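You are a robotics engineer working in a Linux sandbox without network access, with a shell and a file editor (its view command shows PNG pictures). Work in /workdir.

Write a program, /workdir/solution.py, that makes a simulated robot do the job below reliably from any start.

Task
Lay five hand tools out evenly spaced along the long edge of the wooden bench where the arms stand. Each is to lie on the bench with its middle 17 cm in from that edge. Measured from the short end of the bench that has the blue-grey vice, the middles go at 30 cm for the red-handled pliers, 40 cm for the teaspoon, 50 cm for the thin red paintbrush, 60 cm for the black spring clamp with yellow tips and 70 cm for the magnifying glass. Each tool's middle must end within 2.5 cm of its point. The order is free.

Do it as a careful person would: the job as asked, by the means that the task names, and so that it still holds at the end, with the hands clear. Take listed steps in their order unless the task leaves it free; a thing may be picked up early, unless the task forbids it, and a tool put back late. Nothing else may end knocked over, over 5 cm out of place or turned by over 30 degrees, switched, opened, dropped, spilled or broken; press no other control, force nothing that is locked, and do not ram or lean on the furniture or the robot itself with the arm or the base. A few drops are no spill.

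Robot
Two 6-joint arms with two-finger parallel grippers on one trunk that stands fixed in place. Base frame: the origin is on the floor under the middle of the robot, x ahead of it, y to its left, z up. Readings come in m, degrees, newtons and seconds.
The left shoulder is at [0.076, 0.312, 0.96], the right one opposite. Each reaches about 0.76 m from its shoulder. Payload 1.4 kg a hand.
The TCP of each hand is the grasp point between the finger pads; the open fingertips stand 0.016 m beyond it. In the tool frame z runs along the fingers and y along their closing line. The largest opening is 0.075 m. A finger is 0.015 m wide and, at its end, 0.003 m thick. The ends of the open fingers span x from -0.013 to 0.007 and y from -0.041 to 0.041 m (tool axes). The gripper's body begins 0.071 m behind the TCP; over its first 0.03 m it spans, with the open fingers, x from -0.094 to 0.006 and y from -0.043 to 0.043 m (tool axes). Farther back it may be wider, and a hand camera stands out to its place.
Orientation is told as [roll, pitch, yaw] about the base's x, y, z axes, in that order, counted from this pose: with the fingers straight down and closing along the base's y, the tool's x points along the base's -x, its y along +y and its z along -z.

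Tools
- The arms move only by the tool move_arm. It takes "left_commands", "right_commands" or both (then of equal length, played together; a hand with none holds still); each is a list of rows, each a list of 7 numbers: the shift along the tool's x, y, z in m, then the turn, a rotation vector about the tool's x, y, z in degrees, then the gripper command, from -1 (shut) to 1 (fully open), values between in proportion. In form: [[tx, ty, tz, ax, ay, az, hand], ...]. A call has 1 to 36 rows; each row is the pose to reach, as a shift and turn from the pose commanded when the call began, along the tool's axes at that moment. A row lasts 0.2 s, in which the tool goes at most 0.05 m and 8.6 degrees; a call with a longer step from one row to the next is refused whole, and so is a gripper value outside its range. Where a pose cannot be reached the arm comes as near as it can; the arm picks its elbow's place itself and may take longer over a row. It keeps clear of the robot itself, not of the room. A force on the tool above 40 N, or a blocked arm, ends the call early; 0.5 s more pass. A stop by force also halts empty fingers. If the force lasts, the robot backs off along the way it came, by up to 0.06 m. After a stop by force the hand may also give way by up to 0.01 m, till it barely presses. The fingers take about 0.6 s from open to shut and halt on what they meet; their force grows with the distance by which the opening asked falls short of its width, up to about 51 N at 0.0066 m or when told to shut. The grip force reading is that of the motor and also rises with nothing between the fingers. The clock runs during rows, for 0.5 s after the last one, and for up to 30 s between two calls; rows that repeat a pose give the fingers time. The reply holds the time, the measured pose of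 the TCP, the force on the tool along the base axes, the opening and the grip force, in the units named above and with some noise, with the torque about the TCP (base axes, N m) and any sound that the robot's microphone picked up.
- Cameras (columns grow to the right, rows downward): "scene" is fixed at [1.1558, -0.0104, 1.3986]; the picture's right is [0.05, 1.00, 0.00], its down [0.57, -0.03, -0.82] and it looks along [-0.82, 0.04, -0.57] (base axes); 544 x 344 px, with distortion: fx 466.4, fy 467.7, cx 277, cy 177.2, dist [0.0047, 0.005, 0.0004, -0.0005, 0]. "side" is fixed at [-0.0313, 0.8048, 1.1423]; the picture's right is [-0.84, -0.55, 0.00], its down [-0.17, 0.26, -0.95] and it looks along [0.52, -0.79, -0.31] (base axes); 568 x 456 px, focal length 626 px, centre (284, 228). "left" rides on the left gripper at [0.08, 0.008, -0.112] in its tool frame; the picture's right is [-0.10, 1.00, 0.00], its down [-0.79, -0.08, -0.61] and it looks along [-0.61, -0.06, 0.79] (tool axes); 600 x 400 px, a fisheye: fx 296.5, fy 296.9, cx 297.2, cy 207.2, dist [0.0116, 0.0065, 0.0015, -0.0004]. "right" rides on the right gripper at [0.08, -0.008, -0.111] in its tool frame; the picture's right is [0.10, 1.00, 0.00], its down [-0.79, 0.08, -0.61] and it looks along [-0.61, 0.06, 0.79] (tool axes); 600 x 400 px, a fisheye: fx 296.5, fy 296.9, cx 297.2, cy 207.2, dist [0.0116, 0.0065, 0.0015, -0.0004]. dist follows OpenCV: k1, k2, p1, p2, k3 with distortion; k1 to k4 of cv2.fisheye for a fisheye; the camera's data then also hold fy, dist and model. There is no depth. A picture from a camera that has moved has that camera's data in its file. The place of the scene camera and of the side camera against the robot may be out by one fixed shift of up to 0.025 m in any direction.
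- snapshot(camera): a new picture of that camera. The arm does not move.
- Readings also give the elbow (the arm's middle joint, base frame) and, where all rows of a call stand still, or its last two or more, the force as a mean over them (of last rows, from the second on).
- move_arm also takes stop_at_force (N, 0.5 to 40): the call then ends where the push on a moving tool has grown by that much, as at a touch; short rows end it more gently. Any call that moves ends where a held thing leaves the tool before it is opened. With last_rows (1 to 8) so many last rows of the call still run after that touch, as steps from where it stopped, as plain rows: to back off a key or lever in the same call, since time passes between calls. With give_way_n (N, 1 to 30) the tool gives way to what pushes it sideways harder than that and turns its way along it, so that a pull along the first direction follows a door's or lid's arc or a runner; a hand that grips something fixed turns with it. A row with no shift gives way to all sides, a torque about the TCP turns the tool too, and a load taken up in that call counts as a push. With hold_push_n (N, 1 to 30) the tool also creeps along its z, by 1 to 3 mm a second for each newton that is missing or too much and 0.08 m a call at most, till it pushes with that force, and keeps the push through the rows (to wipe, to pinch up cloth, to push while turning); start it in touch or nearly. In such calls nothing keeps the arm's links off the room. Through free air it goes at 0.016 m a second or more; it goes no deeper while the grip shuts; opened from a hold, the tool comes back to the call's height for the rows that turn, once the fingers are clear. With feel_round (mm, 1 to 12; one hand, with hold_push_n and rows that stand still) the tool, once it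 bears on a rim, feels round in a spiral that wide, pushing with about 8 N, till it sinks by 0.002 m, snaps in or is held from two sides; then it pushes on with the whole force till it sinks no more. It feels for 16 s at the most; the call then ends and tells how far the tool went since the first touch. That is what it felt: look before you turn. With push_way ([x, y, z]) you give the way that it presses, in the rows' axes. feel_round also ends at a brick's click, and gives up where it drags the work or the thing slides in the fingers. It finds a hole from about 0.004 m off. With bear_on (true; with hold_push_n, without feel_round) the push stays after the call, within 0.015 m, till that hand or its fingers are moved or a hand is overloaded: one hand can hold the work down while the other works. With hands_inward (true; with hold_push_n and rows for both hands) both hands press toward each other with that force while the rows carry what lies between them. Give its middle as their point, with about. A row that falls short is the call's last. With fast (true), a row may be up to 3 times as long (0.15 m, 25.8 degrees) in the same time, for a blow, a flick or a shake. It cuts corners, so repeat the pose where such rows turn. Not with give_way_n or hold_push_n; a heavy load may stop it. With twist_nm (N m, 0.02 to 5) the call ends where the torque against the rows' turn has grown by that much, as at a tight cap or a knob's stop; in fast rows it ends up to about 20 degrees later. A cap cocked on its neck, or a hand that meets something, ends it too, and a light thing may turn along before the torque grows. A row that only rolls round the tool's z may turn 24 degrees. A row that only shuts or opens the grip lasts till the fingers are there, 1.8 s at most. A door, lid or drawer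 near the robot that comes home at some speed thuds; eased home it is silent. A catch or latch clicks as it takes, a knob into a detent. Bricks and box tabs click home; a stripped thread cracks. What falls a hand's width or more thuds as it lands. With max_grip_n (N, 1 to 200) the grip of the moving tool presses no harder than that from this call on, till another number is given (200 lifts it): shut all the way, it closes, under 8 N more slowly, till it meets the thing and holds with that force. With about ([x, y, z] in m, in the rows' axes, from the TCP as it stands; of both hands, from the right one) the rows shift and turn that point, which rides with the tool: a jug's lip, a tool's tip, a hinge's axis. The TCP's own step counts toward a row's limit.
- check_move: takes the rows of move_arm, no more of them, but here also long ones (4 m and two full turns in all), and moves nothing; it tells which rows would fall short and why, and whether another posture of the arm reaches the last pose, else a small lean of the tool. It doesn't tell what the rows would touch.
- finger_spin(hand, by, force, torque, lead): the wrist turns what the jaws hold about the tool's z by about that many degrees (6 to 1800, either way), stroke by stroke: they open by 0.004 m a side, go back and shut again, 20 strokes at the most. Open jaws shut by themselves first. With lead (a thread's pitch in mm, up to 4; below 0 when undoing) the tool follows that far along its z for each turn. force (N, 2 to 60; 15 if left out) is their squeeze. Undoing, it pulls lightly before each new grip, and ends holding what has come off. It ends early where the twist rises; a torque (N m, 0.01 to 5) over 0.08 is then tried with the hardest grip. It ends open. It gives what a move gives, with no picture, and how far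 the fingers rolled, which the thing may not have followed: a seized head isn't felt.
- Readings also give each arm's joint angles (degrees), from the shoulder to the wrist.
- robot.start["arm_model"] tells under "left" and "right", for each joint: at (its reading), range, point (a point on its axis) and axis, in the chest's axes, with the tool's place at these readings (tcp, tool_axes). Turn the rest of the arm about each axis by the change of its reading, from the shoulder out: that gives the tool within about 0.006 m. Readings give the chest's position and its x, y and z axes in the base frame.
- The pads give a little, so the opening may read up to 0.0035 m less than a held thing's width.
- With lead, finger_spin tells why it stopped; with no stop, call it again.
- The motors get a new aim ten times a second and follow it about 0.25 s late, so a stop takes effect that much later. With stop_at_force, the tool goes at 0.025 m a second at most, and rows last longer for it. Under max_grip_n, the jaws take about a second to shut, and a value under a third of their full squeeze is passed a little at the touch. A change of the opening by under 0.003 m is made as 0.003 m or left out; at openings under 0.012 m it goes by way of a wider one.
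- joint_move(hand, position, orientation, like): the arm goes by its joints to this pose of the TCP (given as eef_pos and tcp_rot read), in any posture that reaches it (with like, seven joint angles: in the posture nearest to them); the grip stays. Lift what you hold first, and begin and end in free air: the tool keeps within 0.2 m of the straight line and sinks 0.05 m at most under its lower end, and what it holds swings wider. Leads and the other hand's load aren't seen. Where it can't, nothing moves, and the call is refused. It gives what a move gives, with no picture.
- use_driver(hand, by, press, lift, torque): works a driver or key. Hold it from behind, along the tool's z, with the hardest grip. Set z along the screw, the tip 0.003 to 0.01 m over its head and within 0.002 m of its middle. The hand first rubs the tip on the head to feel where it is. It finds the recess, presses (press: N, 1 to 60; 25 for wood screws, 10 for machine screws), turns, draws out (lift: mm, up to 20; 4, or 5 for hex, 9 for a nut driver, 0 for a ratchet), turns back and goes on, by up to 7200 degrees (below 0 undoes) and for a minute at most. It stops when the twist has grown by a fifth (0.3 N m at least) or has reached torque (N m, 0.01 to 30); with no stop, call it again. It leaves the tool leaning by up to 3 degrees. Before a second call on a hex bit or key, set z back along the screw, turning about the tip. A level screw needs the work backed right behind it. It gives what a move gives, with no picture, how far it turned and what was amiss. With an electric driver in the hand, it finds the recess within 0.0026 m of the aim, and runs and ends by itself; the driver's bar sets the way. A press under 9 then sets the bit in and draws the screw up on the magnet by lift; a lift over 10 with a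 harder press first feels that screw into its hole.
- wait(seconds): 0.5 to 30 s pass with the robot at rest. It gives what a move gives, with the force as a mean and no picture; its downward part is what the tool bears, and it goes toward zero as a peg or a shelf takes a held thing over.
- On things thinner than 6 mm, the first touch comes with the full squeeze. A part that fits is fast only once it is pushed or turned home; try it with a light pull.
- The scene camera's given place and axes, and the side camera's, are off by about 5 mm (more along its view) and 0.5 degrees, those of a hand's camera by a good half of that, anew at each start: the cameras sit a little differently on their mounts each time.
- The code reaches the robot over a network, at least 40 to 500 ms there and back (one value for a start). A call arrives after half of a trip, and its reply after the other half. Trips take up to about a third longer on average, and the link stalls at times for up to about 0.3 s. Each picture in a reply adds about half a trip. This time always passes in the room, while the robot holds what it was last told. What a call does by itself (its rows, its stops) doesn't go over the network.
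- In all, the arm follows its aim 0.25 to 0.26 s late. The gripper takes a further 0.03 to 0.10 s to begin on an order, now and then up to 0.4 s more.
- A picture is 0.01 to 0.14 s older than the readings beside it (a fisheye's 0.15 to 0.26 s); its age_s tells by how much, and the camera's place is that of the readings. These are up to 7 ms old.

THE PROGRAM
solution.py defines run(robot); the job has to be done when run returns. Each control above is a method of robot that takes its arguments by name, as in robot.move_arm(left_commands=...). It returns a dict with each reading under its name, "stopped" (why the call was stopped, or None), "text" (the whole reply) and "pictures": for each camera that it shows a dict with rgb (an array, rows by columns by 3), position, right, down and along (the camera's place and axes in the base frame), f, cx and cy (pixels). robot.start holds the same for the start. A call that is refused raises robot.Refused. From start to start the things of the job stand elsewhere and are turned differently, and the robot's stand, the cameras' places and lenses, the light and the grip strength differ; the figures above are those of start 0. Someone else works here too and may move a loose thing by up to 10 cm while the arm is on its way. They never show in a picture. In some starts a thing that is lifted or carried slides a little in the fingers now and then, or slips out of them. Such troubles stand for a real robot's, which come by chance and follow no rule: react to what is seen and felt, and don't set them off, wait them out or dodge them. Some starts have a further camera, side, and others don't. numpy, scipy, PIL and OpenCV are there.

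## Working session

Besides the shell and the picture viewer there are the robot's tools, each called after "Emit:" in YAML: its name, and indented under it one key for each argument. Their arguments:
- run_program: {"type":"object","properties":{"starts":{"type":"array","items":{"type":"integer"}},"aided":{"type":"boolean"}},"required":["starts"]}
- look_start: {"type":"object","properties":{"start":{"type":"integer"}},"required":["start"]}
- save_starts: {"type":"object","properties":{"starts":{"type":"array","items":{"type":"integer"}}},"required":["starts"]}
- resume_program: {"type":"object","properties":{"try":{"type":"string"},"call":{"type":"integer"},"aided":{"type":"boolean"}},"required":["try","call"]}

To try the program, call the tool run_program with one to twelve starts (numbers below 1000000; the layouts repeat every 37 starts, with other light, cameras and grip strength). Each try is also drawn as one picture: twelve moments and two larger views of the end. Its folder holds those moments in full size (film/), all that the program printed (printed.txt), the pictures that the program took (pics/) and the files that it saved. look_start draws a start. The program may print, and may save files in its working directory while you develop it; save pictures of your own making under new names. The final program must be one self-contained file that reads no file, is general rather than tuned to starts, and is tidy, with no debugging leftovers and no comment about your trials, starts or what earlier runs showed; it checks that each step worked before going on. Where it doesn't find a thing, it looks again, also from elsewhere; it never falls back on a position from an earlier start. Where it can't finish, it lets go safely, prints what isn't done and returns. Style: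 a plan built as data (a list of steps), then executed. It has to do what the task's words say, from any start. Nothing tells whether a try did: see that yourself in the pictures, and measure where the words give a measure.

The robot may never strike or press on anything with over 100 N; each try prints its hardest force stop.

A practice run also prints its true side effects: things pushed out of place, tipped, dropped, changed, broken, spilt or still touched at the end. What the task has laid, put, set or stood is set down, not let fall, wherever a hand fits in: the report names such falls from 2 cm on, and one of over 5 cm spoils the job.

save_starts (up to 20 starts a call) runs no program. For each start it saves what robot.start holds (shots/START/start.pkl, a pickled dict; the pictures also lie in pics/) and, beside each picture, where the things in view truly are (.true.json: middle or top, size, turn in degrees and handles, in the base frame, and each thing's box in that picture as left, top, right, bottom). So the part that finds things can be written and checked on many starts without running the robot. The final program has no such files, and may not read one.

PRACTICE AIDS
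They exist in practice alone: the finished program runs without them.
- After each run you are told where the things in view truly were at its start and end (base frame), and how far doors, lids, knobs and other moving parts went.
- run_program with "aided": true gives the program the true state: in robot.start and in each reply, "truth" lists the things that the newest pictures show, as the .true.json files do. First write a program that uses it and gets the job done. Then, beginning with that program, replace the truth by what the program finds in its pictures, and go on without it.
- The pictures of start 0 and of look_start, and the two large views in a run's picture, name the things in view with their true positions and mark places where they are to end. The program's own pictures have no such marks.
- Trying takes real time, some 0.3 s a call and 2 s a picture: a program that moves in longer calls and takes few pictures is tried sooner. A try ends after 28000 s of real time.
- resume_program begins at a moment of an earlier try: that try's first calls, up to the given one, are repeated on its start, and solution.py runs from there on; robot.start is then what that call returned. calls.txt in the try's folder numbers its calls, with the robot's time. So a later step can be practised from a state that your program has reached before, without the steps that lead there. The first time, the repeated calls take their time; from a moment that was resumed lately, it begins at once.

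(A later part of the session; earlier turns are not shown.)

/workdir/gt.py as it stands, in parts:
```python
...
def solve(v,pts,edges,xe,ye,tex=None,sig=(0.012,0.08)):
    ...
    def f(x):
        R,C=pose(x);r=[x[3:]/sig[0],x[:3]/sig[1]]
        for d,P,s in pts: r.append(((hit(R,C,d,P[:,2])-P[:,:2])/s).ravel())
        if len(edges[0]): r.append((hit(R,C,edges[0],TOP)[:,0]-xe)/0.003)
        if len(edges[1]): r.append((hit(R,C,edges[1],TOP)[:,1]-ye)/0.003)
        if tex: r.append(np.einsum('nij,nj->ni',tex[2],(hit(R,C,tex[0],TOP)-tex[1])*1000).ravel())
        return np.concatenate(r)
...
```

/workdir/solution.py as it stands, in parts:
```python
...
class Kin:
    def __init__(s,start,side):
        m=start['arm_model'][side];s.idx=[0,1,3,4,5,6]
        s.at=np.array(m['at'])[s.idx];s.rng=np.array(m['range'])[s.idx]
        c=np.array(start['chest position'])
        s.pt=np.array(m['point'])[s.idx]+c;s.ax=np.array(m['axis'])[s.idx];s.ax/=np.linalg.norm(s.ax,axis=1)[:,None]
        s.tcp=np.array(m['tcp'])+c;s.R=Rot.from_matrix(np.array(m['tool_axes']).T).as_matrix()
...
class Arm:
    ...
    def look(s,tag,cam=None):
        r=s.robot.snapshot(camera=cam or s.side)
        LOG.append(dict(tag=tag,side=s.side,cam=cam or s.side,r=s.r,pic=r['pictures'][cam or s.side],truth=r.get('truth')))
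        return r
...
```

```bash
cd /workdir/src && cat > p1_head.py <<'E'
"""Lay five hand tools out in a row along the front edge of the bench.

The hand cameras survey the bench. Its wood grain ties the pictures together, which gives the
bench's edges and what the arms' readings are off by. The tools are found by shape and colour.
From that a list of steps is built and executed. Each step checks its outcome, and a failed check
leads to a new survey and a new list. The job is done when a survey leaves no step to do.

Lengths are in metres and angles in radians, except where a table says otherwise.
"""
from collections import namedtuple
from itertools import combinations, product

import cv2
import numpy as np
from scipy import fft, ndimage
from scipy.optimize import least_squares
from scipy.spatial.transform import Rotation

MM, DEG = 0.001, np.pi / 180
TOP = 0.75                  # level of the bench in the map; the survey refers the arms to it
ROW_DEPTH = 0.17            # from the front edge to the tools' middles
OPEN = 0.075                # widest opening of a hand


class Setback(Exception):
    """A step did not turn out as planned."""


# ---------------------------------------------------------------- small helpers

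Pose = namedtuple('Pose', 'p R')
FINGERS_DOWN = np.diag([-1.0, 1.0, -1.0])


def unit(angle):
    return np.array([np.cos(angle), np.sin(angle)])


def turn2(angle):
    return np.array([unit(angle), unit(angle + np.pi / 2)]).T


def wrap(angle, period=2 * np.pi):
    return (angle + period / 2) % period - period / 2


def spin(vector):
    return Rotation.from_rotvec(vector).as_matrix()


def rotvec(matrix):
    return Rotation.from_matrix(matrix).as_rotvec()


def blur(image, sigma):
    return cv2.GaussianBlur(image, (0, 0), sigma)


def ramp(values, low, high):
    return np.clip((values - low) / (high - low), 0, 1)


def hand_pose(position, yaw, tilt):
    """A hand that faces along yaw, with its fingers tilted forward from straight down."""
    return Pose(np.array(position, float), Rotation.from_euler('yz', [-tilt, yaw]).as_matrix() @ FINGERS_DOWN)


def shifted(pose, shift):
    return Pose(pose.p + shift, pose.R)


def corrected(pose, error):
    return Pose(pose.p + error[:3], spin(error[3:]) @ pose.R)


def gap(pose, target):
    """Shift and turn from a pose to another, along the base axes."""
    return np.r_[target.p - pose.p, rotvec(target.R @ pose.R.T)]


E
cat > p2_arm.py <<'E'
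# ---------------------------------------------------------------- arms

class Arm:
    """One arm, with a running estimate of how far its true pose lies from its readings."""

    JOINTS = [0, 1, 3, 4, 5, 6]
    JOINT_ERROR = np.array([0.35, 0.3, 0.3, 1.3, 1.2, 2.0]) * DEG
    CYCLIC_ERROR = 0.25 * DEG
    HAND_ERROR = np.r_[[2.5 * MM] * 3, [0.4 * DEG] * 3]
    BASE_ERROR = np.array([3, 3, 6]) * MM
    JOINT_SCATTER = 0.1 * DEG
    HAND_SCATTER = np.r_[[0.4 * MM] * 3, [0.1 * DEG] * 3]
    TERMS = 27

    def __init__(self, robot, side):
        self.robot, self.side = robot, side
        self.sign = 1 if side == 'left' else -1
        model = robot.start['arm_model'][side]
        chest, chest_axes = np.array(robot.start['chest position']), np.array(robot.start['chest axes'])
        self.zero = np.radians(model['at'])[self.JOINTS]
        self.limits = np.radians(model['range'])[self.JOINTS]
        self.pivots = chest + np.array(model['point'])[self.JOINTS] @ chest_axes
        self.axes = np.array(model['axis'])[self.JOINTS] @ chest_axes
        self.hand = Pose(chest + model['tcp'] @ chest_axes, spin(rotvec((model['tool_axes'] @ chest_axes).T)))
        self.bias, self.doubt = np.zeros(self.TERMS), np.eye(self.TERMS)
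        self.opening = OPEN
        self.read(robot.start)

    def read(self, reply):
        turn = Rotation.from_euler('xyz', reply[f'{self.side}_tcp_rot'], degrees=True).as_matrix()
        self.reading = Pose(np.array(reply[f'{self.side}_eef_pos']), turn @ FINGERS_DOWN)
        self.joints = np.radians(reply[f'{self.side}_joint angles'])[self.JOINTS]
        self.width = reply[f'{self.side}_gripper_width']

    def forward(self, joints):
        """The hand's pose at these joint angles, and its Jacobian."""
        R, t, pivots, axes = np.eye(3), np.zeros(3), [], []
        for turn, pivot, axis in zip(spin(self.axes * (joints - self.zero)[:, None]), self.pivots, self.axes):
            pivots.append(R @ pivot + t)
            axes.append(R @ axis)
            t, R = t + R @ (pivot - turn @ pivot), R @ turn
        pose = Pose(R @ self.hand.p + t, R @ self.hand.R)
        return pose, np.hstack([np.cross(axes, pose.p - pivots), axes]).T

    def error_model(self, joints):
        """How the bias terms, and the scatter from pose to pose, show as an error of the hand."""
        pose, J = self.forward(joints)
        terms = np.hstack([J * self.JOINT_ERROR, J * np.sin(joints) * self.CYCLIC_ERROR,
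                           J * np.cos(joints) * self.CYCLIC_ERROR, np.kron(np.eye(2), pose.R) * self.HAND_ERROR,
                           np.eye(6, 3) * self.BASE_ERROR])
        return terms, J @ J.T * self.JOINT_SCATTER ** 2 + np.diag(self.HAND_SCATTER ** 2)

    def error(self, joints):
        return self.error_model(joints)[0] @ self.bias

    @property
    def pose(self):
        return corrected(self.reading, self.error(self.joints))

    def posture(self, target, margin=3 * DEG):
        """Joint angles that put the hand at the target, or None if it is out of reach."""
        joints, aim = self.zero, target
        for _ in range(25):
            pose, J = self.forward(joints)
            miss = gap(pose, aim)
            if np.abs(miss).max() < 0.5 * MM:
                if aim is not target:
                    return joints
                aim = corrected(target, -self.error(joints))
                miss = gap(pose, aim)
            step = np.linalg.solve(J.T @ J + 1e-5 * np.eye(6), J.T @ miss)
            step /= max(1, np.abs(step).max() / 0.6)
            joints = np.clip(joints + step, self.limits[:, 0] + margin, self.limits[:, 1] - margin)
        return None

    def send(self, change=np.zeros(6), pace=0.04, rest=1):
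        """Shift and turn the hand's command by this change, then let the arm settle."""
        shift, turn = change.reshape(2, 3) @ self.reading.R
        turn = np.degrees(turn)
        count = int(np.ceil(max(np.linalg.norm(shift) / pace, np.linalg.norm(turn) / (200 * pace), 1)))
        if count + rest > 36:
            self.send(change / 2, pace, 0)
            return self.send(change / 2, pace, rest)
        rows = [[*map(float, np.r_[shift, turn] * min(1, row / count)), 2 * self.opening / OPEN - 1]
                for row in range(1, count + rest + 1)]
        reply = self.robot.move_arm(**{f'{self.side}_commands': rows})
        self.read(reply)
        if reply['stopped']:
            raise Setback(f'the {self.side} arm was stopped: {reply["stopped"]}')

    def move(self, target, pace=0.04, within=0.02):
        """Go straight to the target; the soft joints are nudged on till the readings agree."""
        joints = self.posture(target, 0)
        if joints is None:
            raise Setback(f'a pose is out of the {self.side} arm\'s reach')
        aim = corrected(target, -self.error(joints))
        for share in (1, 1, 0.8, 0.8, 0.8):
            self.send(gap(self.reading, aim) * share, pace)
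            miss = np.abs(gap(self.reading, aim) * [1, 1, 1, 0.1, 0.1, 0.1]).max()
            if miss < within:
                return
        if miss > within + 0.005:
            raise Setback(f'the {self.side} hand stays {miss / MM:.0f} mm off its aim')

    def set_fingers(self, opening):
        self.opening = float(np.clip(opening, 0, OPEN))
        self.send(rest=3)

    def touch_down(self, limit, step=0.003):
        """Lower the hand in small steps till it stops following; tells whether it did so above the limit."""
        while self.pose.p[2] > limit:
            before = self.reading.p[2]
            self.send(np.array([0, 0, -step, 0, 0, 0]), rest=0)
            if before - self.reading.p[2] < 0.35 * step:
                return True
        return False


E
cat > p3_view.py <<'E'
# ---------------------------------------------------------------- pictures

MAP_ORIGIN, MAP_SHAPE = np.array([0.10, -0.90]), (800, 1800)    # a grid of 1 mm cells on the bench


def cell_point(cells):
    return MAP_ORIGIN + np.asarray(cells) * MM


def point_cell(points):
    return (np.asarray(points) - MAP_ORIGIN) / MM


class View:
    """A picture from a hand's camera, with the camera's pose."""

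    FINGER = [(0.007, 0.018, 0.004), (-0.005, 0.018, 0.004), (0.012, -0.055, 0.02), (-0.094, -0.066, 0.016)]
    PALM = list(product((-0.094, 0.008), (-0.055, 0.055), (-0.062, -0.12)))

    def __init__(self, arm):
        self.arm, self.tcp = arm, arm.reading.p
        self.picture = picture = arm.robot.snapshot(camera=arm.side)['pictures'][arm.side]
        self.rgb = picture['rgb']
        axes = np.array([picture['right'], picture['down'], picture['along']]).T
        self.reading = Pose(np.array(picture['position']), spin(rotvec(axes)))
        self.terms, self.scatter = arm.error_model(arm.joints)
        self.correct(np.zeros(6))
        self.clear = self.unobstructed()
        self.correct(self.terms @ arm.bias)

    def correct(self, error):
        """Place the camera for this error of the hand's pose."""
        turn = spin(error[3:])
        self.C, self.R = self.tcp + error[:3] + turn @ (self.reading.p - self.tcp), turn @ self.reading.R

    def unobstructed(self):
        """The pixels within the lens's circle that the hand itself does not cover."""
        height, width = self.rgb.shape[:2]
        clear = cv2.circle(np.zeros((height, width), np.uint8), (width // 2, height // 2), int(0.54 * width), 1, -1)
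        fingers = [[(x, side * (self.arm.width / 2 + y), z) for x, z, thick in self.FINGER for y in (-MM, thick)]
                   for side in (-1, 1)]
        share = np.linspace(0, 1, 8)[:, None, None, None]
        for corners in map(np.array, fingers + [self.PALM]):
            points = (corners[:, None] * share + corners * (1 - share)).reshape(-1, 3)
            pixels = self.project(self.tcp + points @ self.arm.reading.R.T)
            cv2.fillConvexPoly(clear, cv2.convexHull(pixels.round().astype(np.int32)), 0)
        return clear

    def project(self, points):
        """Pixels of points, by the fisheye model."""
        picture = self.picture
        local = ((points - self.C) @ self.R).astype(np.float32)
        radius = np.hypot(local[..., 0], local[..., 1]) + 1e-9
        angle = np.arctan2(radius, local[..., 2])
        scale = angle * np.polyval(np.float32([*picture['dist'][::-1], 1]), angle * angle) / radius
        return np.stack([local[..., 0] * scale * picture['f'] + picture['cx'],
                         local[..., 1] * scale * picture['fy'] + picture['cy']], -1).astype(np.float32)

    def rays(self, points):
        """Directions, in the camera's axes, to these points of the bench."""
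        return (np.c_[points, np.full(len(points), TOP)] - self.C) @ self.R

    def hits(self, rays):
        """Where such rays meet the bench."""
        rays = rays @ self.R.T
        return self.C[:2] + rays[:, :2] * (TOP - self.C[2]) / rays[:, 2:]


class Overhead:
    """A view redrawn as from straight above, true to scale at one level, on a window of the map."""

    def __init__(self, view, level=TOP, bench=None):
        self.foot, self.height = view.C[:2].copy(), view.C[2] - level
        reach = np.clip(2.6 * self.height, 0.3, 0.5)
        low, high = (np.clip(point_cell(self.foot + corner), 0, MAP_SHAPE).astype(int)
                     for corner in ((-0.1, -0.85 * reach), (reach, 0.85 * reach)))
        self.low, self.window = low, tuple(map(slice, low, high))
        self.points = cell_point(np.moveaxis(np.mgrid[self.window], 0, -1))
        pixels = view.project(np.dstack([self.points, np.full(high - low, level)]))
        self.rgb = cv2.remap(view.rgb.astype(np.float32), pixels, None, cv2.INTER_CUBIC).clip(0, 255)
        self.seen = cv2.erode(cv2.remap(view.clear, pixels, None, cv2.INTER_NEAREST), np.ones((5, 5))) > 0
        offsets = self.points - self.foot
        if bench:
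            self.seen &= bench.covers(self.foot + offsets * (view.C[2] - TOP) / self.height)
        self.slope = np.hypot(offsets[..., 0], offsets[..., 1]) / self.height
        pixel_size = self.height * (1 + self.slope ** 2) / view.picture['f']
        self.sharpness = (self.seen / np.hypot(pixel_size / MM, 0.7) ** 4).astype(np.float32)
        red, green, blue = np.moveaxis(np.log(blur(self.rgb, 0.7) + 12), -1, 0)
        self.colour = np.dstack([(red + green + blue) / 3, red - green, green - blue])
        self.wood = self.background()

    def background(self):
        """Lightness, redness and yellowness of the wood about each cell."""
        small, seen = blur(self.colour, 2)[2::5, 2::5], self.seen[2::5, 2::5]
        if seen.any():
            small = small[tuple(ndimage.distance_transform_edt(~seen, return_distances=False, return_indices=True))]
        zero, gain = np.float32([2.4, -0.6, -0.6]), np.float32([78, 200, 200])
        small = cv2.medianBlur(((small - zero) * gain).clip(0, 255).astype(np.uint8), 21) / gain + zero
        return cv2.resize(blur(small, 1.5), self.seen.shape[::-1])

    def on_map(self, values):
        whole = np.zeros(MAP_SHAPE, np.float32)
        whole[self.window] = values
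        return whole

    def grain(self):
        """The fine pattern of the bare wood, and where it is seen."""
        plain = (np.abs(self.colour - self.wood) < (0.28, 0.1, 0.1)).all(-1) & self.seen & (self.slope < 2.2)
        plain &= (self.wood[..., 1] > 0) & (self.wood[..., 2] > -0.06)
        mask = cv2.erode(plain.astype(np.float32), np.ones((9, 9)))
        fine, coarse = (blur(self.colour[..., 0] * mask, sigma) / (blur(mask, sigma) + 1e-3) for sigma in (1, 5))
        return self.on_map(np.clip(fine - coarse, -0.06, 0.06) * mask), self.on_map(mask)

    def edge(self, axis, sign, xs, ys):
        """Points of the straight edge within these ranges where the wood begins, going along +-axis."""
        red = cv2.medianBlur(self.rgb[..., 0].astype(np.uint8), 31).astype(np.float32)
        rise = sign * np.gradient(blur(red, 1.2), axis=axis) / (cv2.dilate(red, np.ones((9, 9))) + 20)
        x, y = np.moveaxis(self.points, -1, 0)
        rise *= ndimage.minimum_filter(self.seen, 9) & (self.slope < 1.6)
        rise *= (xs[0] < x) & (x < xs[1]) & (ys[0] < y) & (y < ys[1])
        rise, points = rise.swapaxes(0, axis)[:, ::10], self.points.swapaxes(0, axis)[:, ::10]
        points = points[rise.argmax(0), np.arange(rise.shape[1])][rise.max(0) > 0.045]
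        best = points[:0]
        for slant in np.arange(-8, 8, 0.25) * DEG if len(points) else ():
            across = points[:, axis] - slant * points[:, 1 - axis]
            agree = np.abs(across - across[:, None]) < 1.5 * MM
            best = max(best, points[agree[agree.sum(1).argmax()]], key=len)
        return best if len(best) >= 10 else best[:0]


def match_grain(grain, mask, other, other_mask, span):
    """Where patches of one grain lie in another: points, their counterparts, and weights for the gaps."""
    half, found = np.array([20, 30]), []
    shared = cv2.blur(mask * other_mask, tuple(2 * half[::-1]))
    for i, j in np.argwhere(shared[52:-52:26, 52:-52:40] > 0.6) * (26, 40) + 52:
        patch, around = (image[i - h:i + h, j - w:j + w] for image, (h, w) in ((grain, half), (other, half + span)))
        fit = cv2.matchTemplate(around, patch, cv2.TM_CCORR_NORMED).astype(float)
        k, m = np.unravel_index(fit.argmax(), fit.shape)
        if fit[k, m] < 0.35 or min(k, m) < 1 or max(k, m) >= 2 * span:
            continue
        near = fit[k - 1:k + 2, m - 1:m + 2]
        slope = np.array([near[2, 1] - near[0, 1], near[1, 2] - near[1, 0]]) / 2
        cross = (near[0, 2] + near[2, 0] - near[0, 0] - near[2, 2]) / 4
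        bend = np.array([[near[:, 1] @ (-1, 2, -1), cross], [cross, near[1] @ (-1, 2, -1)]])
        if np.linalg.eigvalsh(bend)[0] < 1e-3:
            continue
        shift = (k - span, m - span) + np.clip(np.linalg.solve(bend, slope), -1, 1)
        spread = (np.linalg.inv(bend) * 0.16 * (1.05 - fit[k, m]) + 0.3 * np.eye(2)) * MM ** 2
        found.append((cell_point((i, j)), cell_point((i, j) + shift), np.linalg.cholesky(np.linalg.inv(spread)).T))
    return [np.array(column) for column in zip(*found)] if len(found) >= 4 else None


def weighed(weights, gaps):
    """Residuals of matched points, with outliers toned down."""
    return np.arcsinh(np.einsum('nij,nj->ni', weights, gaps)).ravel()


E
cat > p4_bench.py <<'E'
# ---------------------------------------------------------------- the bench

class Bench:
    """The bench's edges and its grain, worked out from overlapping views together with the arms' errors."""

    def __init__(self, views, front):
        overheads = [Overhead(view) for view in views]
        fronts = [(view, view.rays(overhead.edge(0, 1, (front - 0.06, front + 0.06), (-1, 1))))
                  for view, overhead in zip(views, overheads)]
        if sum(len(rays) for _, rays in fronts) < 40:
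            raise Setback('the front edge of the bench is not in sight')
        self.side, ends, end = self.vice_end(views, overheads, front)
        self.corner, self.yaw = np.array([front, end]), 0.0
        self.adjust(views, fronts, ends)
        overheads = [Overhead(view, TOP, self) for view in views]
        grains = [overhead.grain() for overhead in overheads]
        weights = [overhead.on_map(overhead.sharpness) * mask for overhead, (_, mask) in zip(overheads, grains)]
        self.grain = sum(grain * weight for (grain, _), weight in zip(grains, weights)) / (sum(weights) + 1e-9)
        self.grain_mask = (sum(weights) > 0).astype(np.float32)

    @staticmethod
    def vice_end(views, overheads, front):
        """The short end with the blue-grey vice: its side, rays to its edge, and roughly its y."""
        choices = []
        for side in (1, -1):
            edges = [overhead.edge(1, -side, (front + 0.02, front + 0.25), sorted((0.2 * side, side)))
                     for overhead in overheads]
            end = np.median(max(edges, key=len)[:, 1]) if any(map(len, edges)) else None
            ends, blue_grey = [], 0
            for view, overhead, edge in zip(views, overheads, edges):
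                if len(edge) and abs(np.median(edge[:, 1]) - end) < 0.04:
                    ends.append((view, view.rays(edge)))
                    x, y = np.moveaxis(overhead.points, -1, 0)
                    inside = overhead.seen & (x > front + 0.04) & (np.abs(side * (end - y) - 0.14) < 0.11)
                    tint = overhead.colour[inside][:, 1:].sum(1)
                    blue_grey += (tint < np.median(tint) - 0.3).sum() if len(tint) else 0
            choices.append((blue_grey, side, ends, end))
        blue_grey, side, ends, end = max(choices, key=lambda choice: choice[0])
        if blue_grey < 200:
            raise Setback('the end of the bench with the vice is not in sight')
        return side, ends, end

    def adjust(self, views, fronts, ends):
        """Fit the arms' biases, each view's own error and the two edges to the pictures."""
        arms = list(dict.fromkeys(view.arm for view in views))
        roots = [np.linalg.cholesky(view.scatter) for view in views]
        rough, count = self.corner, Arm.TERMS * len(arms)

        def residuals(x, links):
            self.corner, self.yaw = rough + 0.05 * x[-2:], 0.05 * x[-3]
            for arm, bias in zip(arms, x[:count].reshape(len(arms), -1)):
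                arm.bias = bias.copy()
            for view, root, own in zip(views, roots, x[count:-3].reshape(-1, 6)):
                view.correct(view.terms @ view.arm.bias + root @ own)
            parts = [weighed(weights, a.hits(rays_a) - b.hits(rays_b)) for a, rays_a, b, rays_b, weights in links]
            parts += [np.arcsinh(self.measure(view.hits(rays))[axis] / 0.004)
                      for axis, edges in enumerate((fronts, ends)) for view, rays in edges]
            return np.concatenate([x] + parts)

        x = np.zeros(count + 6 * len(views) + 3)
        for span, across_arms in ((18, False), (14, True), (4, True)):
            grains, links = {view: Overhead(view).grain() for view in views}, []
            for a, b in combinations(views, 2):
                if (across_arms or a.arm is b.arm) and np.linalg.norm(a.C - b.C) < 0.38:
                    found = match_grain(*grains[a], *grains[b], span)
                    if found:
                        links.append((a, a.rays(found[0]), b, b.rays(found[1]), found[2]))
            fit = least_squares(residuals, x, args=(links,), max_nfev=12)
            x = fit.x
            residuals(x, links)
        if len(links) < len(views) - 1:
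            raise Setback('the pictures of the bench do not fit together')
        doubt = np.linalg.inv(fit.jac.T @ fit.jac)
        for arm, block in zip(arms, np.arange(count).reshape(len(arms), -1)):
            arm.doubt = doubt[np.ix_(block, block)]

    def measure(self, points):
        """Distances of points from the front edge and from the vice end."""
        local = (points - self.corner) @ turn2(self.yaw)
        return local[..., 0], -self.side * local[..., 1]

    def point(self, depth, along):
        return self.corner + turn2(self.yaw) @ (depth, -self.side * along)

    def covers(self, points):
        return np.minimum(*self.measure(points)) > 0.003

    def look(self, arm):
        """Take a picture, place it by the grain, and learn from that what the arm's readings are off by."""
        view = View(arm)
        expected = view.terms @ arm.bias
        spread = view.terms @ arm.doubt @ view.terms.T + view.scatter
        root, x, fit = np.linalg.cholesky(spread), np.zeros(6), None

        def residuals(x, rays, points, weights):
            view.correct(expected + root @ x)
            return np.r_[x, weighed(weights, view.hits(rays) - points)]

        for span in (8, 4):
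            found = match_grain(*Overhead(view, TOP, self).grain(), self.grain, self.grain_mask, span)
            if found:
                fit = least_squares(residuals, x, args=(view.rays(found[0]), *found[1:]))
                x = fit.x
                view.correct(expected + root @ x)
        if fit:
            gain = arm.doubt @ view.terms.T @ np.linalg.inv(spread) @ root
            arm.bias = arm.bias + gain @ x
            arm.doubt = arm.doubt - gain @ (np.eye(6) - np.linalg.inv(fit.jac.T @ fit.jac)) @ gain.T
        return view


E
cat > p7_survey_only.py <<'E'
def rest_pose(arm): return hand_pose((0.27, arm.sign * 0.38, TOP + 0.23), 0, 5 * DEG)
def run(robot):
    arms = [Arm(robot, side) for side in ('left', 'right')]
    fronts = {}
    for arm in arms:
        arm.move(rest_pose(arm))
        e = Overhead(View(arm)).edge(0, 1, (0.15, 0.6), (-1, 1))
        fronts[arm] = np.median(e[:, 0])
    views = []
    for arm in arms:
        for y in (0.47, 0.32, 0.17, 0.02):
            for back, tilt in product((0, 0.02, 0.04), (12, 16, 20, 24)):
                pose = hand_pose((fronts[arm] + 0.02 - back, arm.sign * y, TOP + 0.23), 0, tilt * DEG)
                if arm.posture(pose) is not None: break
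            arm.move(pose)
            views.append(View(arm))
        arm.move(rest_pose(arm))
    bench = Bench(views, np.mean(list(fronts.values())))
    print(fronts.values(), bench.corner, bench.yaw / DEG)
E
cat > dev.py <<'E'


# ---- development recorder (not part of the final program)
import pickle as _pickle, time as _time, traceback as _tb
_run = run
class _Rec:
    def __init__(s, robot):
        s._r, s.start, s.Refused, s.log = robot, robot.start, robot.Refused, [('start', None, robot.start)]
    def __getattr__(s, name):
        def call(**kw):
            r = getattr(s._r, name)(**kw)
            s.log.append((name, kw, r))
            return r
        return call
def run(robot):
    rec = _Rec(robot); t0 = _time.process_time()
    try:
        _run(rec)
    except BaseException:
        print(_tb.format_exc()[-900:])
    finally:
        print('cpu %.0f s, %d calls, t=%s' % (_time.process_time() - t0, len(rec.log), [r.get('t') for _, _, r in rec.log if 't' in r][-1]))
        _pickle.dump(rec.log, open('log.pkl', 'wb'))
E
cd .. && cat src/p1_head.py src/p2_arm.py src/p3_view.py src/p4_bench.py src/p7_survey_only.py src/dev.py > solution.py && python - <<'E'
import pickle,time
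from solution import *
class R: pass
for s in (0,3,8):
    r=R();r.start=pickle.load(open(f'shots/{s}/start.pkl','rb'))
    for side in('left','right'):
        a=Arm(r,side);t=time.time()
        print(side,np.round(gap(a.forward(a.joints)[0],a.reading)*1000,1),[None if (q:=a.posture(hand_pose((x,y*a.sign,z),0,t_*DEG))) is None else np.degrees(q).round().tolist() for x,y,z,t_ in[(0.27,.38,.98,5),(0.4,.02,.98,12),(.55,-.06,.77,30),(.55,.2,.77,28)]],time.time()-t)
E
```

```text
left [ 0.1 -0.3  0.  -0.3 -0.9 -0. ] [[-18.0, -6.0, 109.0, 72.0, 88.0, -18.0], [39.0, 40.0, 49.0, 82.0, 97.0, 38.0], None, [13.0, 48.0, 89.0, 16.0, 96.0, 11.0]] 0.007546186447143555
right [ 0.2 -0.1  0.1 -0.1  0.4 -0.1] [[-19.0, -6.0, 109.0, 72.0, 88.0, -18.0], [39.0, 40.0, 49.0, 81.0, 97.0, 38.0], None, [12.0, 47.0, 89.0, 16.0, 96.0, 11.0]] 0.007042884826660156
left [-0.4  0.   0.1  0.1  0.5 -0.4] [[-18.0, -6.0, 109.0, 72.0, 88.0, -18.0], [39.0, 40.0, 49.0, 81.0, 97.0, 38.0], None, [13.0, 47.0, 89.0, 16.0, 96.0, 11.0]] 0.006832599639892578
right [-0.3  0.1 -0.3 -0.7  1.4 -0.4] [[-19.0, -6.0, 109.0, 72.0, 88.0, -18.0], [39.0, 40.0, 49.0, 81.0, 97.0, 38.0], None, [12.0, 47.0, 89.0, 16.0, 96.0, 11.0]] 0.007236957550048828
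left [-0.3  0.1 -0.2  1.   1.8 -1.8] [[-18.0, -6.0, 109.0, 72.0, 88.0, -18.0], [39.0, 40.0, 49.0, 81.0, 97.0, 38.0], None, [13.0, 48.0, 89.0, 16.0, 96.0, 11.0]] 0.006750822067260742
right [-0.2 -0.   0.1 -0.9 -0.   1.7] [[-18.0, -6.0, 109.0, 72.0, 88.0, -18.0], [39.0, 40.0, 49.0, 81.0, 97.0, 38.0], None, [13.0, 48.0, 89.0, 16.0, 96.0, 11.0]] 0.006760120391845703
```

Emit:
run_program:
  starts: [0,1,2,3,4,5,6,7,8,9,14,16]
  aided: true

```text
start 0: the program ran to its end; ended at 29 s after 22 calls; force stops 0; side effects: none; picture: runs/004_start0/film.png
truly, at the start (base frame, m): pliers middle [0.473, 0.333, 0.758], turned 160.0 degrees; bare bench strip top [0.505, -0.2, 0.75], turned 90.0 degrees; teaspoon middle [0.517, 0.098, 0.757], turned -165.0 degrees; flux brush middle [0.438, 0.013, 0.753], turned 160.0 degrees; spring clamp middle [0.555, -0.098, 0.763], turned -165.0 degrees; magnifying glass middle [0.458, -0.273, 0.759], turned -145.0 degrees; lilac case lid middle [0.722, -0.047, 0.822], turned to -0.0 degrees (shut 0.0, open 105.0); lilac case middle [0.722, -0.047, 0.784], turned 90.0 degrees; steel heat shield middle [0.739, -0.195, 0.785], turned 90.0 degrees
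truly, at the end (base frame, m): pliers middle [0.473, 0.333, 0.758], turned 160.0 degrees; bare bench strip top [0.505, -0.2, 0.75], turned 90.0 degrees; teaspoon middle [0.517, 0.098, 0.757], turned -165.0 degrees; flux brush middle [0.438, 0.013, 0.753], turned 160.0 degrees; spring clamp middle [0.555, -0.098, 0.763], turned -165.0 degrees; magnifying glass middle [0.458, -0.273, 0.759], turned -145.0 degrees
truly, parts that move: lilac case lid turns from 0 (shut) to 105 (open) degrees: -0 at the start, -0 to -0 on the way, -0 at the end; vice jaw slides from 0 (shut) to 38 (open) mm: 0 at the start, 0 to 0 on the way, 0 at the end
dict_values([np.float64(0.376), np.float64(0.385)]) [0.38419547 0.58294421] -0.18341735135670773
cpu 8 s, 23 calls, t=28.7

start 1: the program ran to its end; ended at 25 s after 22 calls; force stops 0; side effects: none; picture: runs/004_start1/film.png
truly, at the start (base frame, m): pliers middle [0.459, 0.266, 0.758], turned 160.0 degrees; bare bench strip top [0.505, -0.15, 0.75], turned 90.0 degrees; teaspoon middle [0.537, 0.161, 0.757], turned -165.0 degrees; flux brush middle [0.54, 0.072, 0.753], turned 160.0 degrees; spring clamp middle [0.559, -0.073, 0.763], turned -165.0 degrees; magnifying glass middle [0.534, -0.288, 0.759], turned -145.0 degrees; lilac case lid middle [0.722, 0.003, 0.822], turned to -0.0 degrees (shut 0.0, open 105.0); steel heat shield middle [0.739, -0.145, 0.785], turned 90.0 degrees; lilac case middle [0.722, 0.003, 0.784], turned 90.0 degrees
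truly, at the end (base frame, m): pliers middle [0.459, 0.266, 0.758], turned 160.0 degrees; bare bench strip top [0.505, -0.15, 0.75], turned 90.0 degrees; teaspoon middle [0.537, 0.161, 0.757], turned -165.0 degrees; flux brush middle [0.54, 0.072, 0.753], turned 160.0 degrees; spring clamp middle [0.559, -0.073, 0.763], turned -165.0 degrees; magnifying glass middle [0.534, -0.288, 0.759], turned -145.0 degrees; butane can middle [0.68, 0.3, 0.833], turned 90.0 degrees
truly, parts that move: lilac case lid turns from 0 (shut) to 105 (open) degrees: -0 at the start, -0 to -0 on the way, -0 at the end; vice jaw slides from 0 (shut) to 38 (open) mm: 0 at the start, 0 to 0 on the way, 0 at the end
dict_values([np.float64(0.376), np.float64(0.367)]) [0.37833123 0.63505925] 0.23418366980692337
cpu 8 s, 23 calls, t=25.1

start 2: the program ran to its end; ended at 30 s after 22 calls; force stops 0; side effects: none; picture: runs/004_start2/film.png
truly, at the start (base frame, m): pliers middle [0.55, 0.224, 0.758], turned 160.0 degrees; bare bench strip top [0.505, -0.2, 0.75], turned 90.0 degrees; teaspoon middle [0.56, 0.106, 0.757], turned -165.0 degrees; flux brush middle [0.559, 0.014, 0.753], turned 160.0 degrees; spring clamp middle [0.498, -0.159, 0.763], turned -165.0 degrees; magnifying glass middle [0.504, -0.379, 0.759], turned -145.0 degrees; lilac case lid middle [0.722, -0.047, 0.822], turned to -0.0 degrees (shut 0.0, open 105.0); steel heat shield middle [0.739, -0.195, 0.785], turned 90.0 degrees; lilac case middle [0.722, -0.047, 0.784], turned 90.0 degrees
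truly, at the end (base frame, m): pliers middle [0.55, 0.224, 0.758], turned 160.0 degrees; bare bench strip top [0.505, -0.2, 0.75], turned 90.0 degrees; teaspoon middle [0.56, 0.106, 0.757], turned -165.0 degrees; flux brush middle [0.559, 0.014, 0.753], turned 160.0 degrees; spring clamp middle [0.498, -0.159, 0.763], turned -165.0 degrees; magnifying glass middle [0.504, -0.379, 0.759], turned -145.0 degrees
truly, parts that move: lilac case lid turns from 0 (shut) to 105 (open) degrees: -0 at the start, -0 to -0 on the way, -0 at the end; vice jaw slides from 0 (shut) to 38 (open) mm: 0 at the start, 0 to 0 on the way, 0 at the end
dict_values([np.float64(0.379), np.float64(0.377)]) [0.38205523 0.58621398] -0.059974777562748126
cpu 8 s, 23 calls, t=29.7

start 3: the program ran to its end; ended at 26 s after 22 calls; force stops 0; side effects: none; picture: runs/004_start3/film.png
truly, at the start (base frame, m): pliers middle [0.416, 0.313, 0.758], turned 160.0 degrees; bare bench strip top [0.455, -0.15, 0.75], turned 90.0 degrees; teaspoon middle [0.394, 0.182, 0.757], turned -165.0 degrees; flux brush middle [0.481, 0.062, 0.753], turned 160.0 degrees; spring clamp middle [0.403, -0.066, 0.763], turned -165.0 degrees; magnifying glass middle [0.478, -0.248, 0.759], turned -145.0 degrees; butane can middle [0.63, 0.3, 0.833], turned 90.0 degrees; ring cone middle [0.65, 0.4, 0.789], turned 90.0 degrees; lilac case lid middle [0.672, 0.004, 0.822], turned to -0.0 degrees (shut 0.0, open 105.0); steel heat shield middle [0.689, -0.145, 0.785], turned 90.0 degrees; lilac case middle [0.671, 0.004, 0.784], turned 90.0 degrees
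truly, at the end (base frame, m): pliers middle [0.416, 0.313, 0.758], turned 160.0 degrees; bare bench strip top [0.455, -0.15, 0.75], turned 90.0 degrees; teaspoon middle [0.394, 0.182, 0.757], turned -165.0 degrees; flux brush middle [0.481, 0.062, 0.753], turned 160.0 degrees; spring clamp middle [0.403, -0.066, 0.763], turned -165.0 degrees; magnifying glass middle [0.478, -0.248, 0.759], turned -145.0 degrees; butane can middle [0.63, 0.3, 0.833], turned 90.0 degrees; ring cone middle [0.65, 0.4, 0.789], turned 90.0 degrees
truly, parts that move: lilac case lid turns from 0 (shut) to 105 (open) degrees: -0 at the start, -0 to -0 on the way, -0 at the end; vice jaw slides from 0 (shut) to 38 (open) mm: 0 at the start, 0 to 0 on the way, 0 at the end
dict_values([np.float64(0.34299999999999997), np.float64(0.332)]) [0.3223517  0.63720787] 0.26081648331916163
cpu 8 s, 23 calls, t=26.3

start 4: the program ran to its end; ended at 27 s after 22 calls; force stops 0; side effects: none; picture: runs/004_start4/film.png
truly, at the start (base frame, m): pliers middle [0.455, 0.215, 0.758], turned 160.0 degrees; bare bench strip top [0.455, -0.25, 0.75], turned 90.0 degrees; teaspoon middle [0.433, 0.037, 0.757], turned -165.0 degrees; flux brush middle [0.507, -0.059, 0.753], turned 160.0 degrees; spring clamp middle [0.413, -0.19, 0.763], turned -165.0 degrees; magnifying glass middle [0.512, -0.399, 0.759], turned -145.0 degrees; lilac case lid middle [0.672, -0.096, 0.822], turned to -0.0 degrees (shut 0.0, open 105.0); steel heat shield middle [0.689, -0.245, 0.785], turned 90.0 degrees; lilac case middle [0.672, -0.096, 0.784], turned 90.0 degrees
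truly, at the end (base frame, m): pliers middle [0.455, 0.215, 0.758], turned 160.0 degrees; bare bench strip top [0.455, -0.25, 0.75], turned 90.0 degrees; teaspoon middle [0.433, 0.037, 0.757], turned -165.0 degrees; flux brush middle [0.507, -0.059, 0.753], turned 160.0 degrees; spring clamp middle [0.413, -0.19, 0.763], turned -165.0 degrees; magnifying glass middle [0.512, -0.399, 0.759], turned -145.0 degrees; butane can middle [0.63, 0.2, 0.833], turned 90.0 degrees; ring cone middle [0.65, 0.3, 0.789], turned 90.0 degrees
truly, parts that move: lilac case lid turns from 0 (shut) to 105 (open) degrees: -0 at the start, -0 to -0 on the way, -0 at the end; vice jaw slides from 0 (shut) to 38 (open) mm: 0 at the start, 0 to 0 on the way, 0 at the end
dict_values([np.float64(0.345), np.float64(0.334)]) [0.30937148 0.5442317 ] 0.6026995148498289
cpu 7 s, 23 calls, t=26.7

start 5: the program ran to its end; ended at 24 s after 22 calls; force stops 0; side effects: none; picture: runs/004_start5/film.png
truly, at the start (base frame, m): pliers middle [0.448, 0.19, 0.758], turned 160.0 degrees; bare bench strip top [0.405, -0.25, 0.75], turned 90.0 degrees; teaspoon middle [0.46, 0.083, 0.757], turned -165.0 degrees; flux brush middle [0.38, -0.049, 0.753], turned 160.0 degrees; spring clamp middle [0.432, -0.154, 0.763], turned -165.0 degrees; magnifying glass middle [0.411, -0.328, 0.759], turned -145.0 degrees; lilac case lid middle [0.622, -0.097, 0.822], turned to -0.0 degrees (shut 0.0, open 105.0); steel heat shield middle [0.639, -0.245, 0.785], turned 90.0 degrees; lilac case middle [0.622, -0.097, 0.784], turned 90.0 degrees; vice jaw middle [0.674, 0.44, 0.803], slid to 0.0 (shut 0.0, open 0.038); ring cone middle [0.6, 0.3, 0.789], turned 90.0 degrees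; quench bowl middle [0.655, -0.375, 0.773], turned 90.0 degrees; third hand swivel middle [0.74, -0.271, 0.818], turned to 0.0 degrees (shut -80.0, open 80.0); butane can middle [0.58, 0.2, 0.833], turned 90.0 degrees; third hand stand middle [0.74, -0.272, 0.781], turned 90.0 degrees; vice crank middle [0.749, 0.457, 0.797], turned to 0.0 degrees (shut 0.0, open 3420.0)
truly, at the end (base frame, m): pliers middle [0.448, 0.19, 0.758], turned 160.0 degrees; bare bench strip top [0.405, -0.25, 0.75], turned 90.0 degrees; teaspoon middle [0.46, 0.083, 0.757], turned -165.0 degrees; flux brush middle [0.38, -0.049, 0.753], turned 160.0 degrees; spring clamp middle [0.432, -0.154, 0.763], turned -165.0 degrees; magnifying glass middle [0.411, -0.328, 0.759], turned -145.0 degrees; butane can middle [0.58, 0.2, 0.833], turned 90.0 degrees; ring cone middle [0.6, 0.3, 0.789], turned 90.0 degrees; steel heat shield middle [0.639, -0.245, 0.785], turned 90.0 degrees; quench bowl middle [0.655, -0.375, 0.773], turned 90.0 degrees; vice jaw middle [0.674, 0.44, 0.803], slid to 0.0 (shut 0.0, open 0.038)
truly, parts that move: lilac case lid turns from 0 (shut) to 105 (open) degrees: -0 at the start, -0 to -0 on the way, -0 at the end; vice jaw slides from 0 (shut) to 38 (open) mm: 0 at the start, 0 to 0 on the way, 0 at the end; third hand swivel turns from -80 (shut) to 80 (open) degrees: 0 at the start, 0 to 0 on the way, 0 at the end; vice crank turns from 0 (shut) to 3420 (open) degrees: 0 at the start, 0 to 0 on the way, 0 at the end; third hand arm turns from -25 (shut) to 50 (open) degrees: 0 at the start, 0 to 0 on the way, 0 at the end
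dict_values([np.float64(0.2715), np.float64(0.265)]) [0.28563327 0.53725025] 0.24700712159432278
cpu 7 s, 23 calls, t=23.9

start 6: the program ran to its end; ended at 24 s after 22 calls; force stops 0; side effects: none; picture: runs/004_start6/film.png
truly, at the start (base frame, m): pliers middle [0.454, 0.25, 0.758], turned 160.0 degrees; bare bench strip top [0.405, -0.2, 0.75], turned 90.0 degrees; teaspoon middle [0.419, 0.133, 0.757], turned -165.0 degrees; flux brush middle [0.371, -0.036, 0.753], turned 160.0 degrees; spring clamp middle [0.336, -0.145, 0.763], turned -165.0 degrees; magnifying glass middle [0.361, -0.318, 0.759], turned -145.0 degrees; butane can middle [0.58, 0.25, 0.833], turned 90.0 degrees; ring cone middle [0.6, 0.35, 0.789], turned 90.0 degrees; lilac case lid middle [0.622, -0.046, 0.822], turned to -0.0 degrees (shut 0.0, open 105.0); lilac case middle [0.622, -0.046, 0.784], turned 90.0 degrees; steel heat shield middle [0.639, -0.195, 0.785], turned 90.0 degrees
truly, at the end (base frame, m): pliers middle [0.454, 0.25, 0.758], turned 160.0 degrees; bare bench strip top [0.405, -0.2, 0.75], turned 90.0 degrees; teaspoon middle [0.419, 0.133, 0.757], turned -165.0 degrees; flux brush middle [0.371, -0.036, 0.753], turned 160.0 degrees; spring clamp middle [0.336, -0.145, 0.763], turned -165.0 degrees; magnifying glass middle [0.361, -0.318, 0.759], turned -145.0 degrees; butane can middle [0.58, 0.25, 0.833], turned 90.0 degrees; ring cone middle [0.6, 0.35, 0.789], turned 90.0 degrees; brush pot middle [0.61, -0.58, 0.792], turned 90.0 degrees; quench bowl middle [0.655, -0.325, 0.773], turned 90.0 degrees
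truly, parts that move: lilac case lid turns from 0 (shut) to 105 (open) degrees: -0 at the start, -0 to -0 on the way, -0 at the end; vice jaw slides from 0 (shut) to 38 (open) mm: 0 at the start, 0 to 0 on the way, 0 at the end
dict_values([np.float64(0.29000000000000004), np.float64(0.27)]) [0.27697034 0.58782778] 0.374981298816577
cpu 6 s, 23 calls, t=23.6

start 7: the program ran to its end; ended at 27 s after 22 calls; force stops 0; side effects: none; picture: runs/004_start7/film.png
truly, at the start (base frame, m): pliers middle [0.446, 0.277, 0.758], turned 160.0 degrees; bare bench strip top [0.455, -0.15, 0.75], turned 90.0 degrees; teaspoon middle [0.463, 0.132, 0.757], turned -165.0 degrees; flux brush middle [0.443, 0.048, 0.753], turned 160.0 degrees; spring clamp middle [0.445, -0.161, 0.763], turned -165.0 degrees; magnifying glass middle [0.481, -0.336, 0.759], turned -145.0 degrees
truly, at the end (base frame, m): pliers middle [0.446, 0.277, 0.758], turned 160.0 degrees; bare bench strip top [0.455, -0.15, 0.75], turned 90.0 degrees; teaspoon middle [0.463, 0.132, 0.757], turned -165.0 degrees; flux brush middle [0.443, 0.048, 0.753], turned 160.0 degrees; spring clamp middle [0.445, -0.161, 0.763], turned -165.0 degrees; magnifying glass middle [0.481, -0.336, 0.759], turned -145.0 degrees; butane can middle [0.63, 0.3, 0.833], turned 90.0 degrees; ring cone middle [0.65, 0.4, 0.789], turned 90.0 degrees
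truly, parts that move: lilac case lid turns from 0 (shut) to 105 (open) degrees: -0 at the start, -0 to -0 on the way, -0 at the end
dict_values([np.float64(0.29700000000000004), np.float64(0.33)]) [0.34875936 0.63448858] -0.6972457337589963
cpu 8 s, 23 calls, t=27.0

start 8: the program ran to its end; ended at 24 s after 22 calls; force stops 0; side effects: none; picture: runs/004_start8/film.png
truly, at the start (base frame, m): pliers middle [0.392, 0.099, 0.758], turned 160.0 degrees; bare bench strip top [0.455, -0.25, 0.75], turned 90.0 degrees; teaspoon middle [0.602, 0.081, 0.757], turned -165.0 degrees; flux brush middle [0.509, -0.064, 0.753], turned 160.0 degrees; spring clamp middle [0.482, -0.163, 0.763], turned -165.0 degrees; magnifying glass middle [0.494, -0.37, 0.759], turned -145.0 degrees; butane can middle [0.63, 0.2, 0.833], turned 90.0 degrees; lilac case lid middle [0.672, -0.097, 0.822], turned to -0.0 degrees (shut 0.0, open 105.0); ring cone middle [0.65, 0.3, 0.789], turned 90.0 degrees; lilac case middle [0.672, -0.097, 0.784], turned 90.0 degrees; steel heat shield middle [0.689, -0.245, 0.785], turned 90.0 degrees
truly, at the end (base frame, m): pliers middle [0.392, 0.099, 0.758], turned 160.0 degrees; bare bench strip top [0.455, -0.25, 0.75], turned 90.0 degrees; teaspoon middle [0.602, 0.081, 0.757], turned -165.0 degrees; flux brush middle [0.509, -0.064, 0.753], turned 160.0 degrees; spring clamp middle [0.482, -0.163, 0.763], turned -165.0 degrees; magnifying glass middle [0.494, -0.37, 0.759], turned -145.0 degrees; butane can middle [0.63, 0.2, 0.833], turned 90.0 degrees; ring cone middle [0.65, 0.3, 0.789], turned 90.0 degrees
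truly, parts that move: lilac case lid turns from 0 (shut) to 105 (open) degrees: -0 at the start, -0 to -0 on the way, -0 at the end; vice jaw slides from 0 (shut) to 38 (open) mm: 0 at the start, 0 to 0 on the way, 0 at the end
dict_values([np.float64(0.337), np.float64(0.33)]) [0.32802221 0.53706437] 0.2844811131389924
cpu 7 s, 23 calls, t=23.5

start 9: the program ran to its end; ended at 24 s after 22 calls; force stops 0; side effects: none; picture: runs/004_start9/film.png
truly, at the start (base frame, m): pliers middle [0.482, 0.229, 0.758], turned 160.0 degrees; bare bench strip top [0.505, -0.2, 0.75], turned 90.0 degrees; teaspoon middle [0.467, 0.112, 0.757], turned -165.0 degrees; flux brush middle [0.532, 0.007, 0.753], turned 160.0 degrees; spring clamp middle [0.473, -0.119, 0.763], turned -165.0 degrees; magnifying glass middle [0.507, -0.335, 0.759], turned -145.0 degrees; butane can middle [0.68, 0.25, 0.833], turned 90.0 degrees; ring cone middle [0.7, 0.35, 0.789], turned 90.0 degrees
truly, at the end (base frame, m): pliers middle [0.482, 0.229, 0.758], turned 160.0 degrees; bare bench strip top [0.505, -0.2, 0.75], turned 90.0 degrees; teaspoon middle [0.467, 0.112, 0.757], turned -165.0 degrees; flux brush middle [0.532, 0.007, 0.753], turned 160.0 degrees; spring clamp middle [0.473, -0.119, 0.763], turned -165.0 degrees; magnifying glass middle [0.507, -0.335, 0.759], turned -145.0 degrees
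truly, parts that move: vice jaw slides from 0 (shut) to 38 (open) mm: 0 at the start, 0 to 0 on the way, 0 at the end; lilac case lid turns from 0 (shut) to 105 (open) degrees: -0 at the start, -0 to -0 on the way, -0 at the end
dict_values([np.float64(0.3585), np.float64(0.38)]) [0.38123034 0.58173796] -0.11898588077400038
cpu 7 s, 23 calls, t=24.3

start 14: the program ran to its end; ended at 27 s after 22 calls; force stops 0; side effects: none; picture: runs/004_start14/film.png
truly, at the start (base frame, m): pliers middle [0.395, 0.209, 0.758], turned 160.0 degrees; bare bench strip top [0.455, -0.25, 0.75], turned 90.0 degrees; teaspoon middle [0.429, 0.077, 0.757], turned -165.0 degrees; flux brush middle [0.438, -0.087, 0.753], turned 161.0 degrees; spring clamp middle [0.494, -0.181, 0.763], turned -165.0 degrees; magnifying glass middle [0.497, -0.323, 0.759], turned -145.0 degrees; butane can middle [0.63, 0.2, 0.833], turned 90.0 degrees; lilac case lid middle [0.672, -0.097, 0.822], turned to -0.0 degrees (shut 0.0, open 105.0); lilac case middle [0.672, -0.097, 0.784], turned 90.0 degrees; steel heat shield middle [0.689, -0.245, 0.785], turned 90.0 degrees; ring cone middle [0.65, 0.3, 0.789], turned 90.0 degrees
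truly, at the end (base frame, m): pliers middle [0.395, 0.209, 0.758], turned 160.0 degrees; bare bench strip top [0.455, -0.25, 0.75], turned 90.0 degrees; teaspoon middle [0.429, 0.077, 0.757], turned -165.0 degrees; flux brush middle [0.438, -0.087, 0.753], turned 161.0 degrees; spring clamp middle [0.494, -0.181, 0.763], turned -165.0 degrees; magnifying glass middle [0.497, -0.323, 0.759], turned -145.0 degrees; butane can middle [0.63, 0.2, 0.833], turned 90.0 degrees; ring cone middle [0.65, 0.3, 0.789], turned 90.0 degrees
truly, parts that move: lilac case lid turns from 0 (shut) to 105 (open) degrees: -0 at the start, -0 to -0 on the way, -0 at the end; vice jaw slides from 0 (shut) to 38 (open) mm: 0 at the start, 0 to 0 on the way, 0 at the end
dict_values([np.float64(0.344), np.float64(0.322)]) [0.3228884  0.54026819] 0.5628636092738271
cpu 8 s, 23 calls, t=26.9

start 16: the program ran to its end; ended at 23 s after 22 calls; force stops 0; side effects: none; picture: runs/004_start16/film.png
truly, at the start (base frame, m): pliers middle [0.475, 0.365, 0.758], turned 160.0 degrees; bare bench strip top [0.455, -0.15, 0.75], turned 90.0 degrees; teaspoon middle [0.571, 0.182, 0.757], turned -165.0 degrees; flux brush middle [0.459, 0.085, 0.753], turned 160.0 degrees; spring clamp middle [0.41, -0.063, 0.763], turned -165.0 degrees; magnifying glass middle [0.492, -0.23, 0.759], turned -145.0 degrees; lilac case lid middle [0.672, 0.003, 0.822], turned to -0.0 degrees (shut 0.0, open 105.0)
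truly, at the end (base frame, m): pliers middle [0.475, 0.365, 0.758], turned 160.0 degrees; bare bench strip top [0.455, -0.15, 0.75], turned 90.0 degrees; teaspoon middle [0.571, 0.182, 0.757], turned -165.0 degrees; flux brush middle [0.459, 0.085, 0.753], turned 160.0 degrees; spring clamp middle [0.41, -0.063, 0.763], turned -165.0 degrees; magnifying glass middle [0.492, -0.23, 0.759], turned -145.0 degrees; butane can middle [0.63, 0.3, 0.833], turned 90.0 degrees; ring cone middle [0.65, 0.4, 0.789], turned 90.0 degrees
truly, parts that move: lilac case lid turns from 0 (shut) to 105 (open) degrees: -0 at the start, -0 to -0 on the way, -0 at the end; vice jaw slides from 0 (shut) to 38 (open) mm: 0 at the start, 0 to 0 on the way, 0 at the end
dict_values([np.float64(0.334), np.float64(0.336)]) [0.32142736 0.63702072] -0.14809490127832928
cpu 7 s, 23 calls, t=23.1
```

```bash
cd /workdir && cat t2.py; python -c "
import pickle;M=pickle.load(open('master.pkl','rb'));print(type(M),[a.shape for a in M])"
```

```text
from gt import *
np.set_printoptions(precision=1,suppress=True,linewidth=170)
V=[]
for s in (0,1,3,5,8,9):
    L=pickle.load(open(f'runs/003_start{s}/log.pkl','rb'))
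    xe,ye,T=bench(L[0]['r']['truth'])
    for e in L[1:]:
        if e['cam']=='side': continue
        v=init(e,xe,ye,T);v.s=s;V.append(v)
for it in range(4):
    S=W=0
    for v in V:
        if it==0 and v.e['tag']!='survey': continue
        if it>0 and v.n<8: continue
        h,m,w=vgrain(v);S=S+h*w;W=W+w
    M=(S/(W+1e-6)).astype(np.float32);Mm=(W>0.05).astype(np.float32)
    for v in V: v.n,v.rms=totex(v,M,Mm,8 if it<2 else 4)
    print(it,np.mean([v.n for v in V]),np.mean([v.rms for v in V]),flush=True)
cv2.imwrite('v/a.png',cv2.resize(np.clip(128+M*3000,0,255).astype(np.uint8),None,fx=1.4,fy=1.4))
pickle.dump((M,Mm),open('master.pkl','wb'))
pickle.dump([(v.s,v.e,v.R,v.C,v.n,v.rms,v.xe,v.ye,v.T) for v in V],open('gt003.pkl','wb'))
<class 'tuple'> [(425, 1205), (425, 1205)]
```

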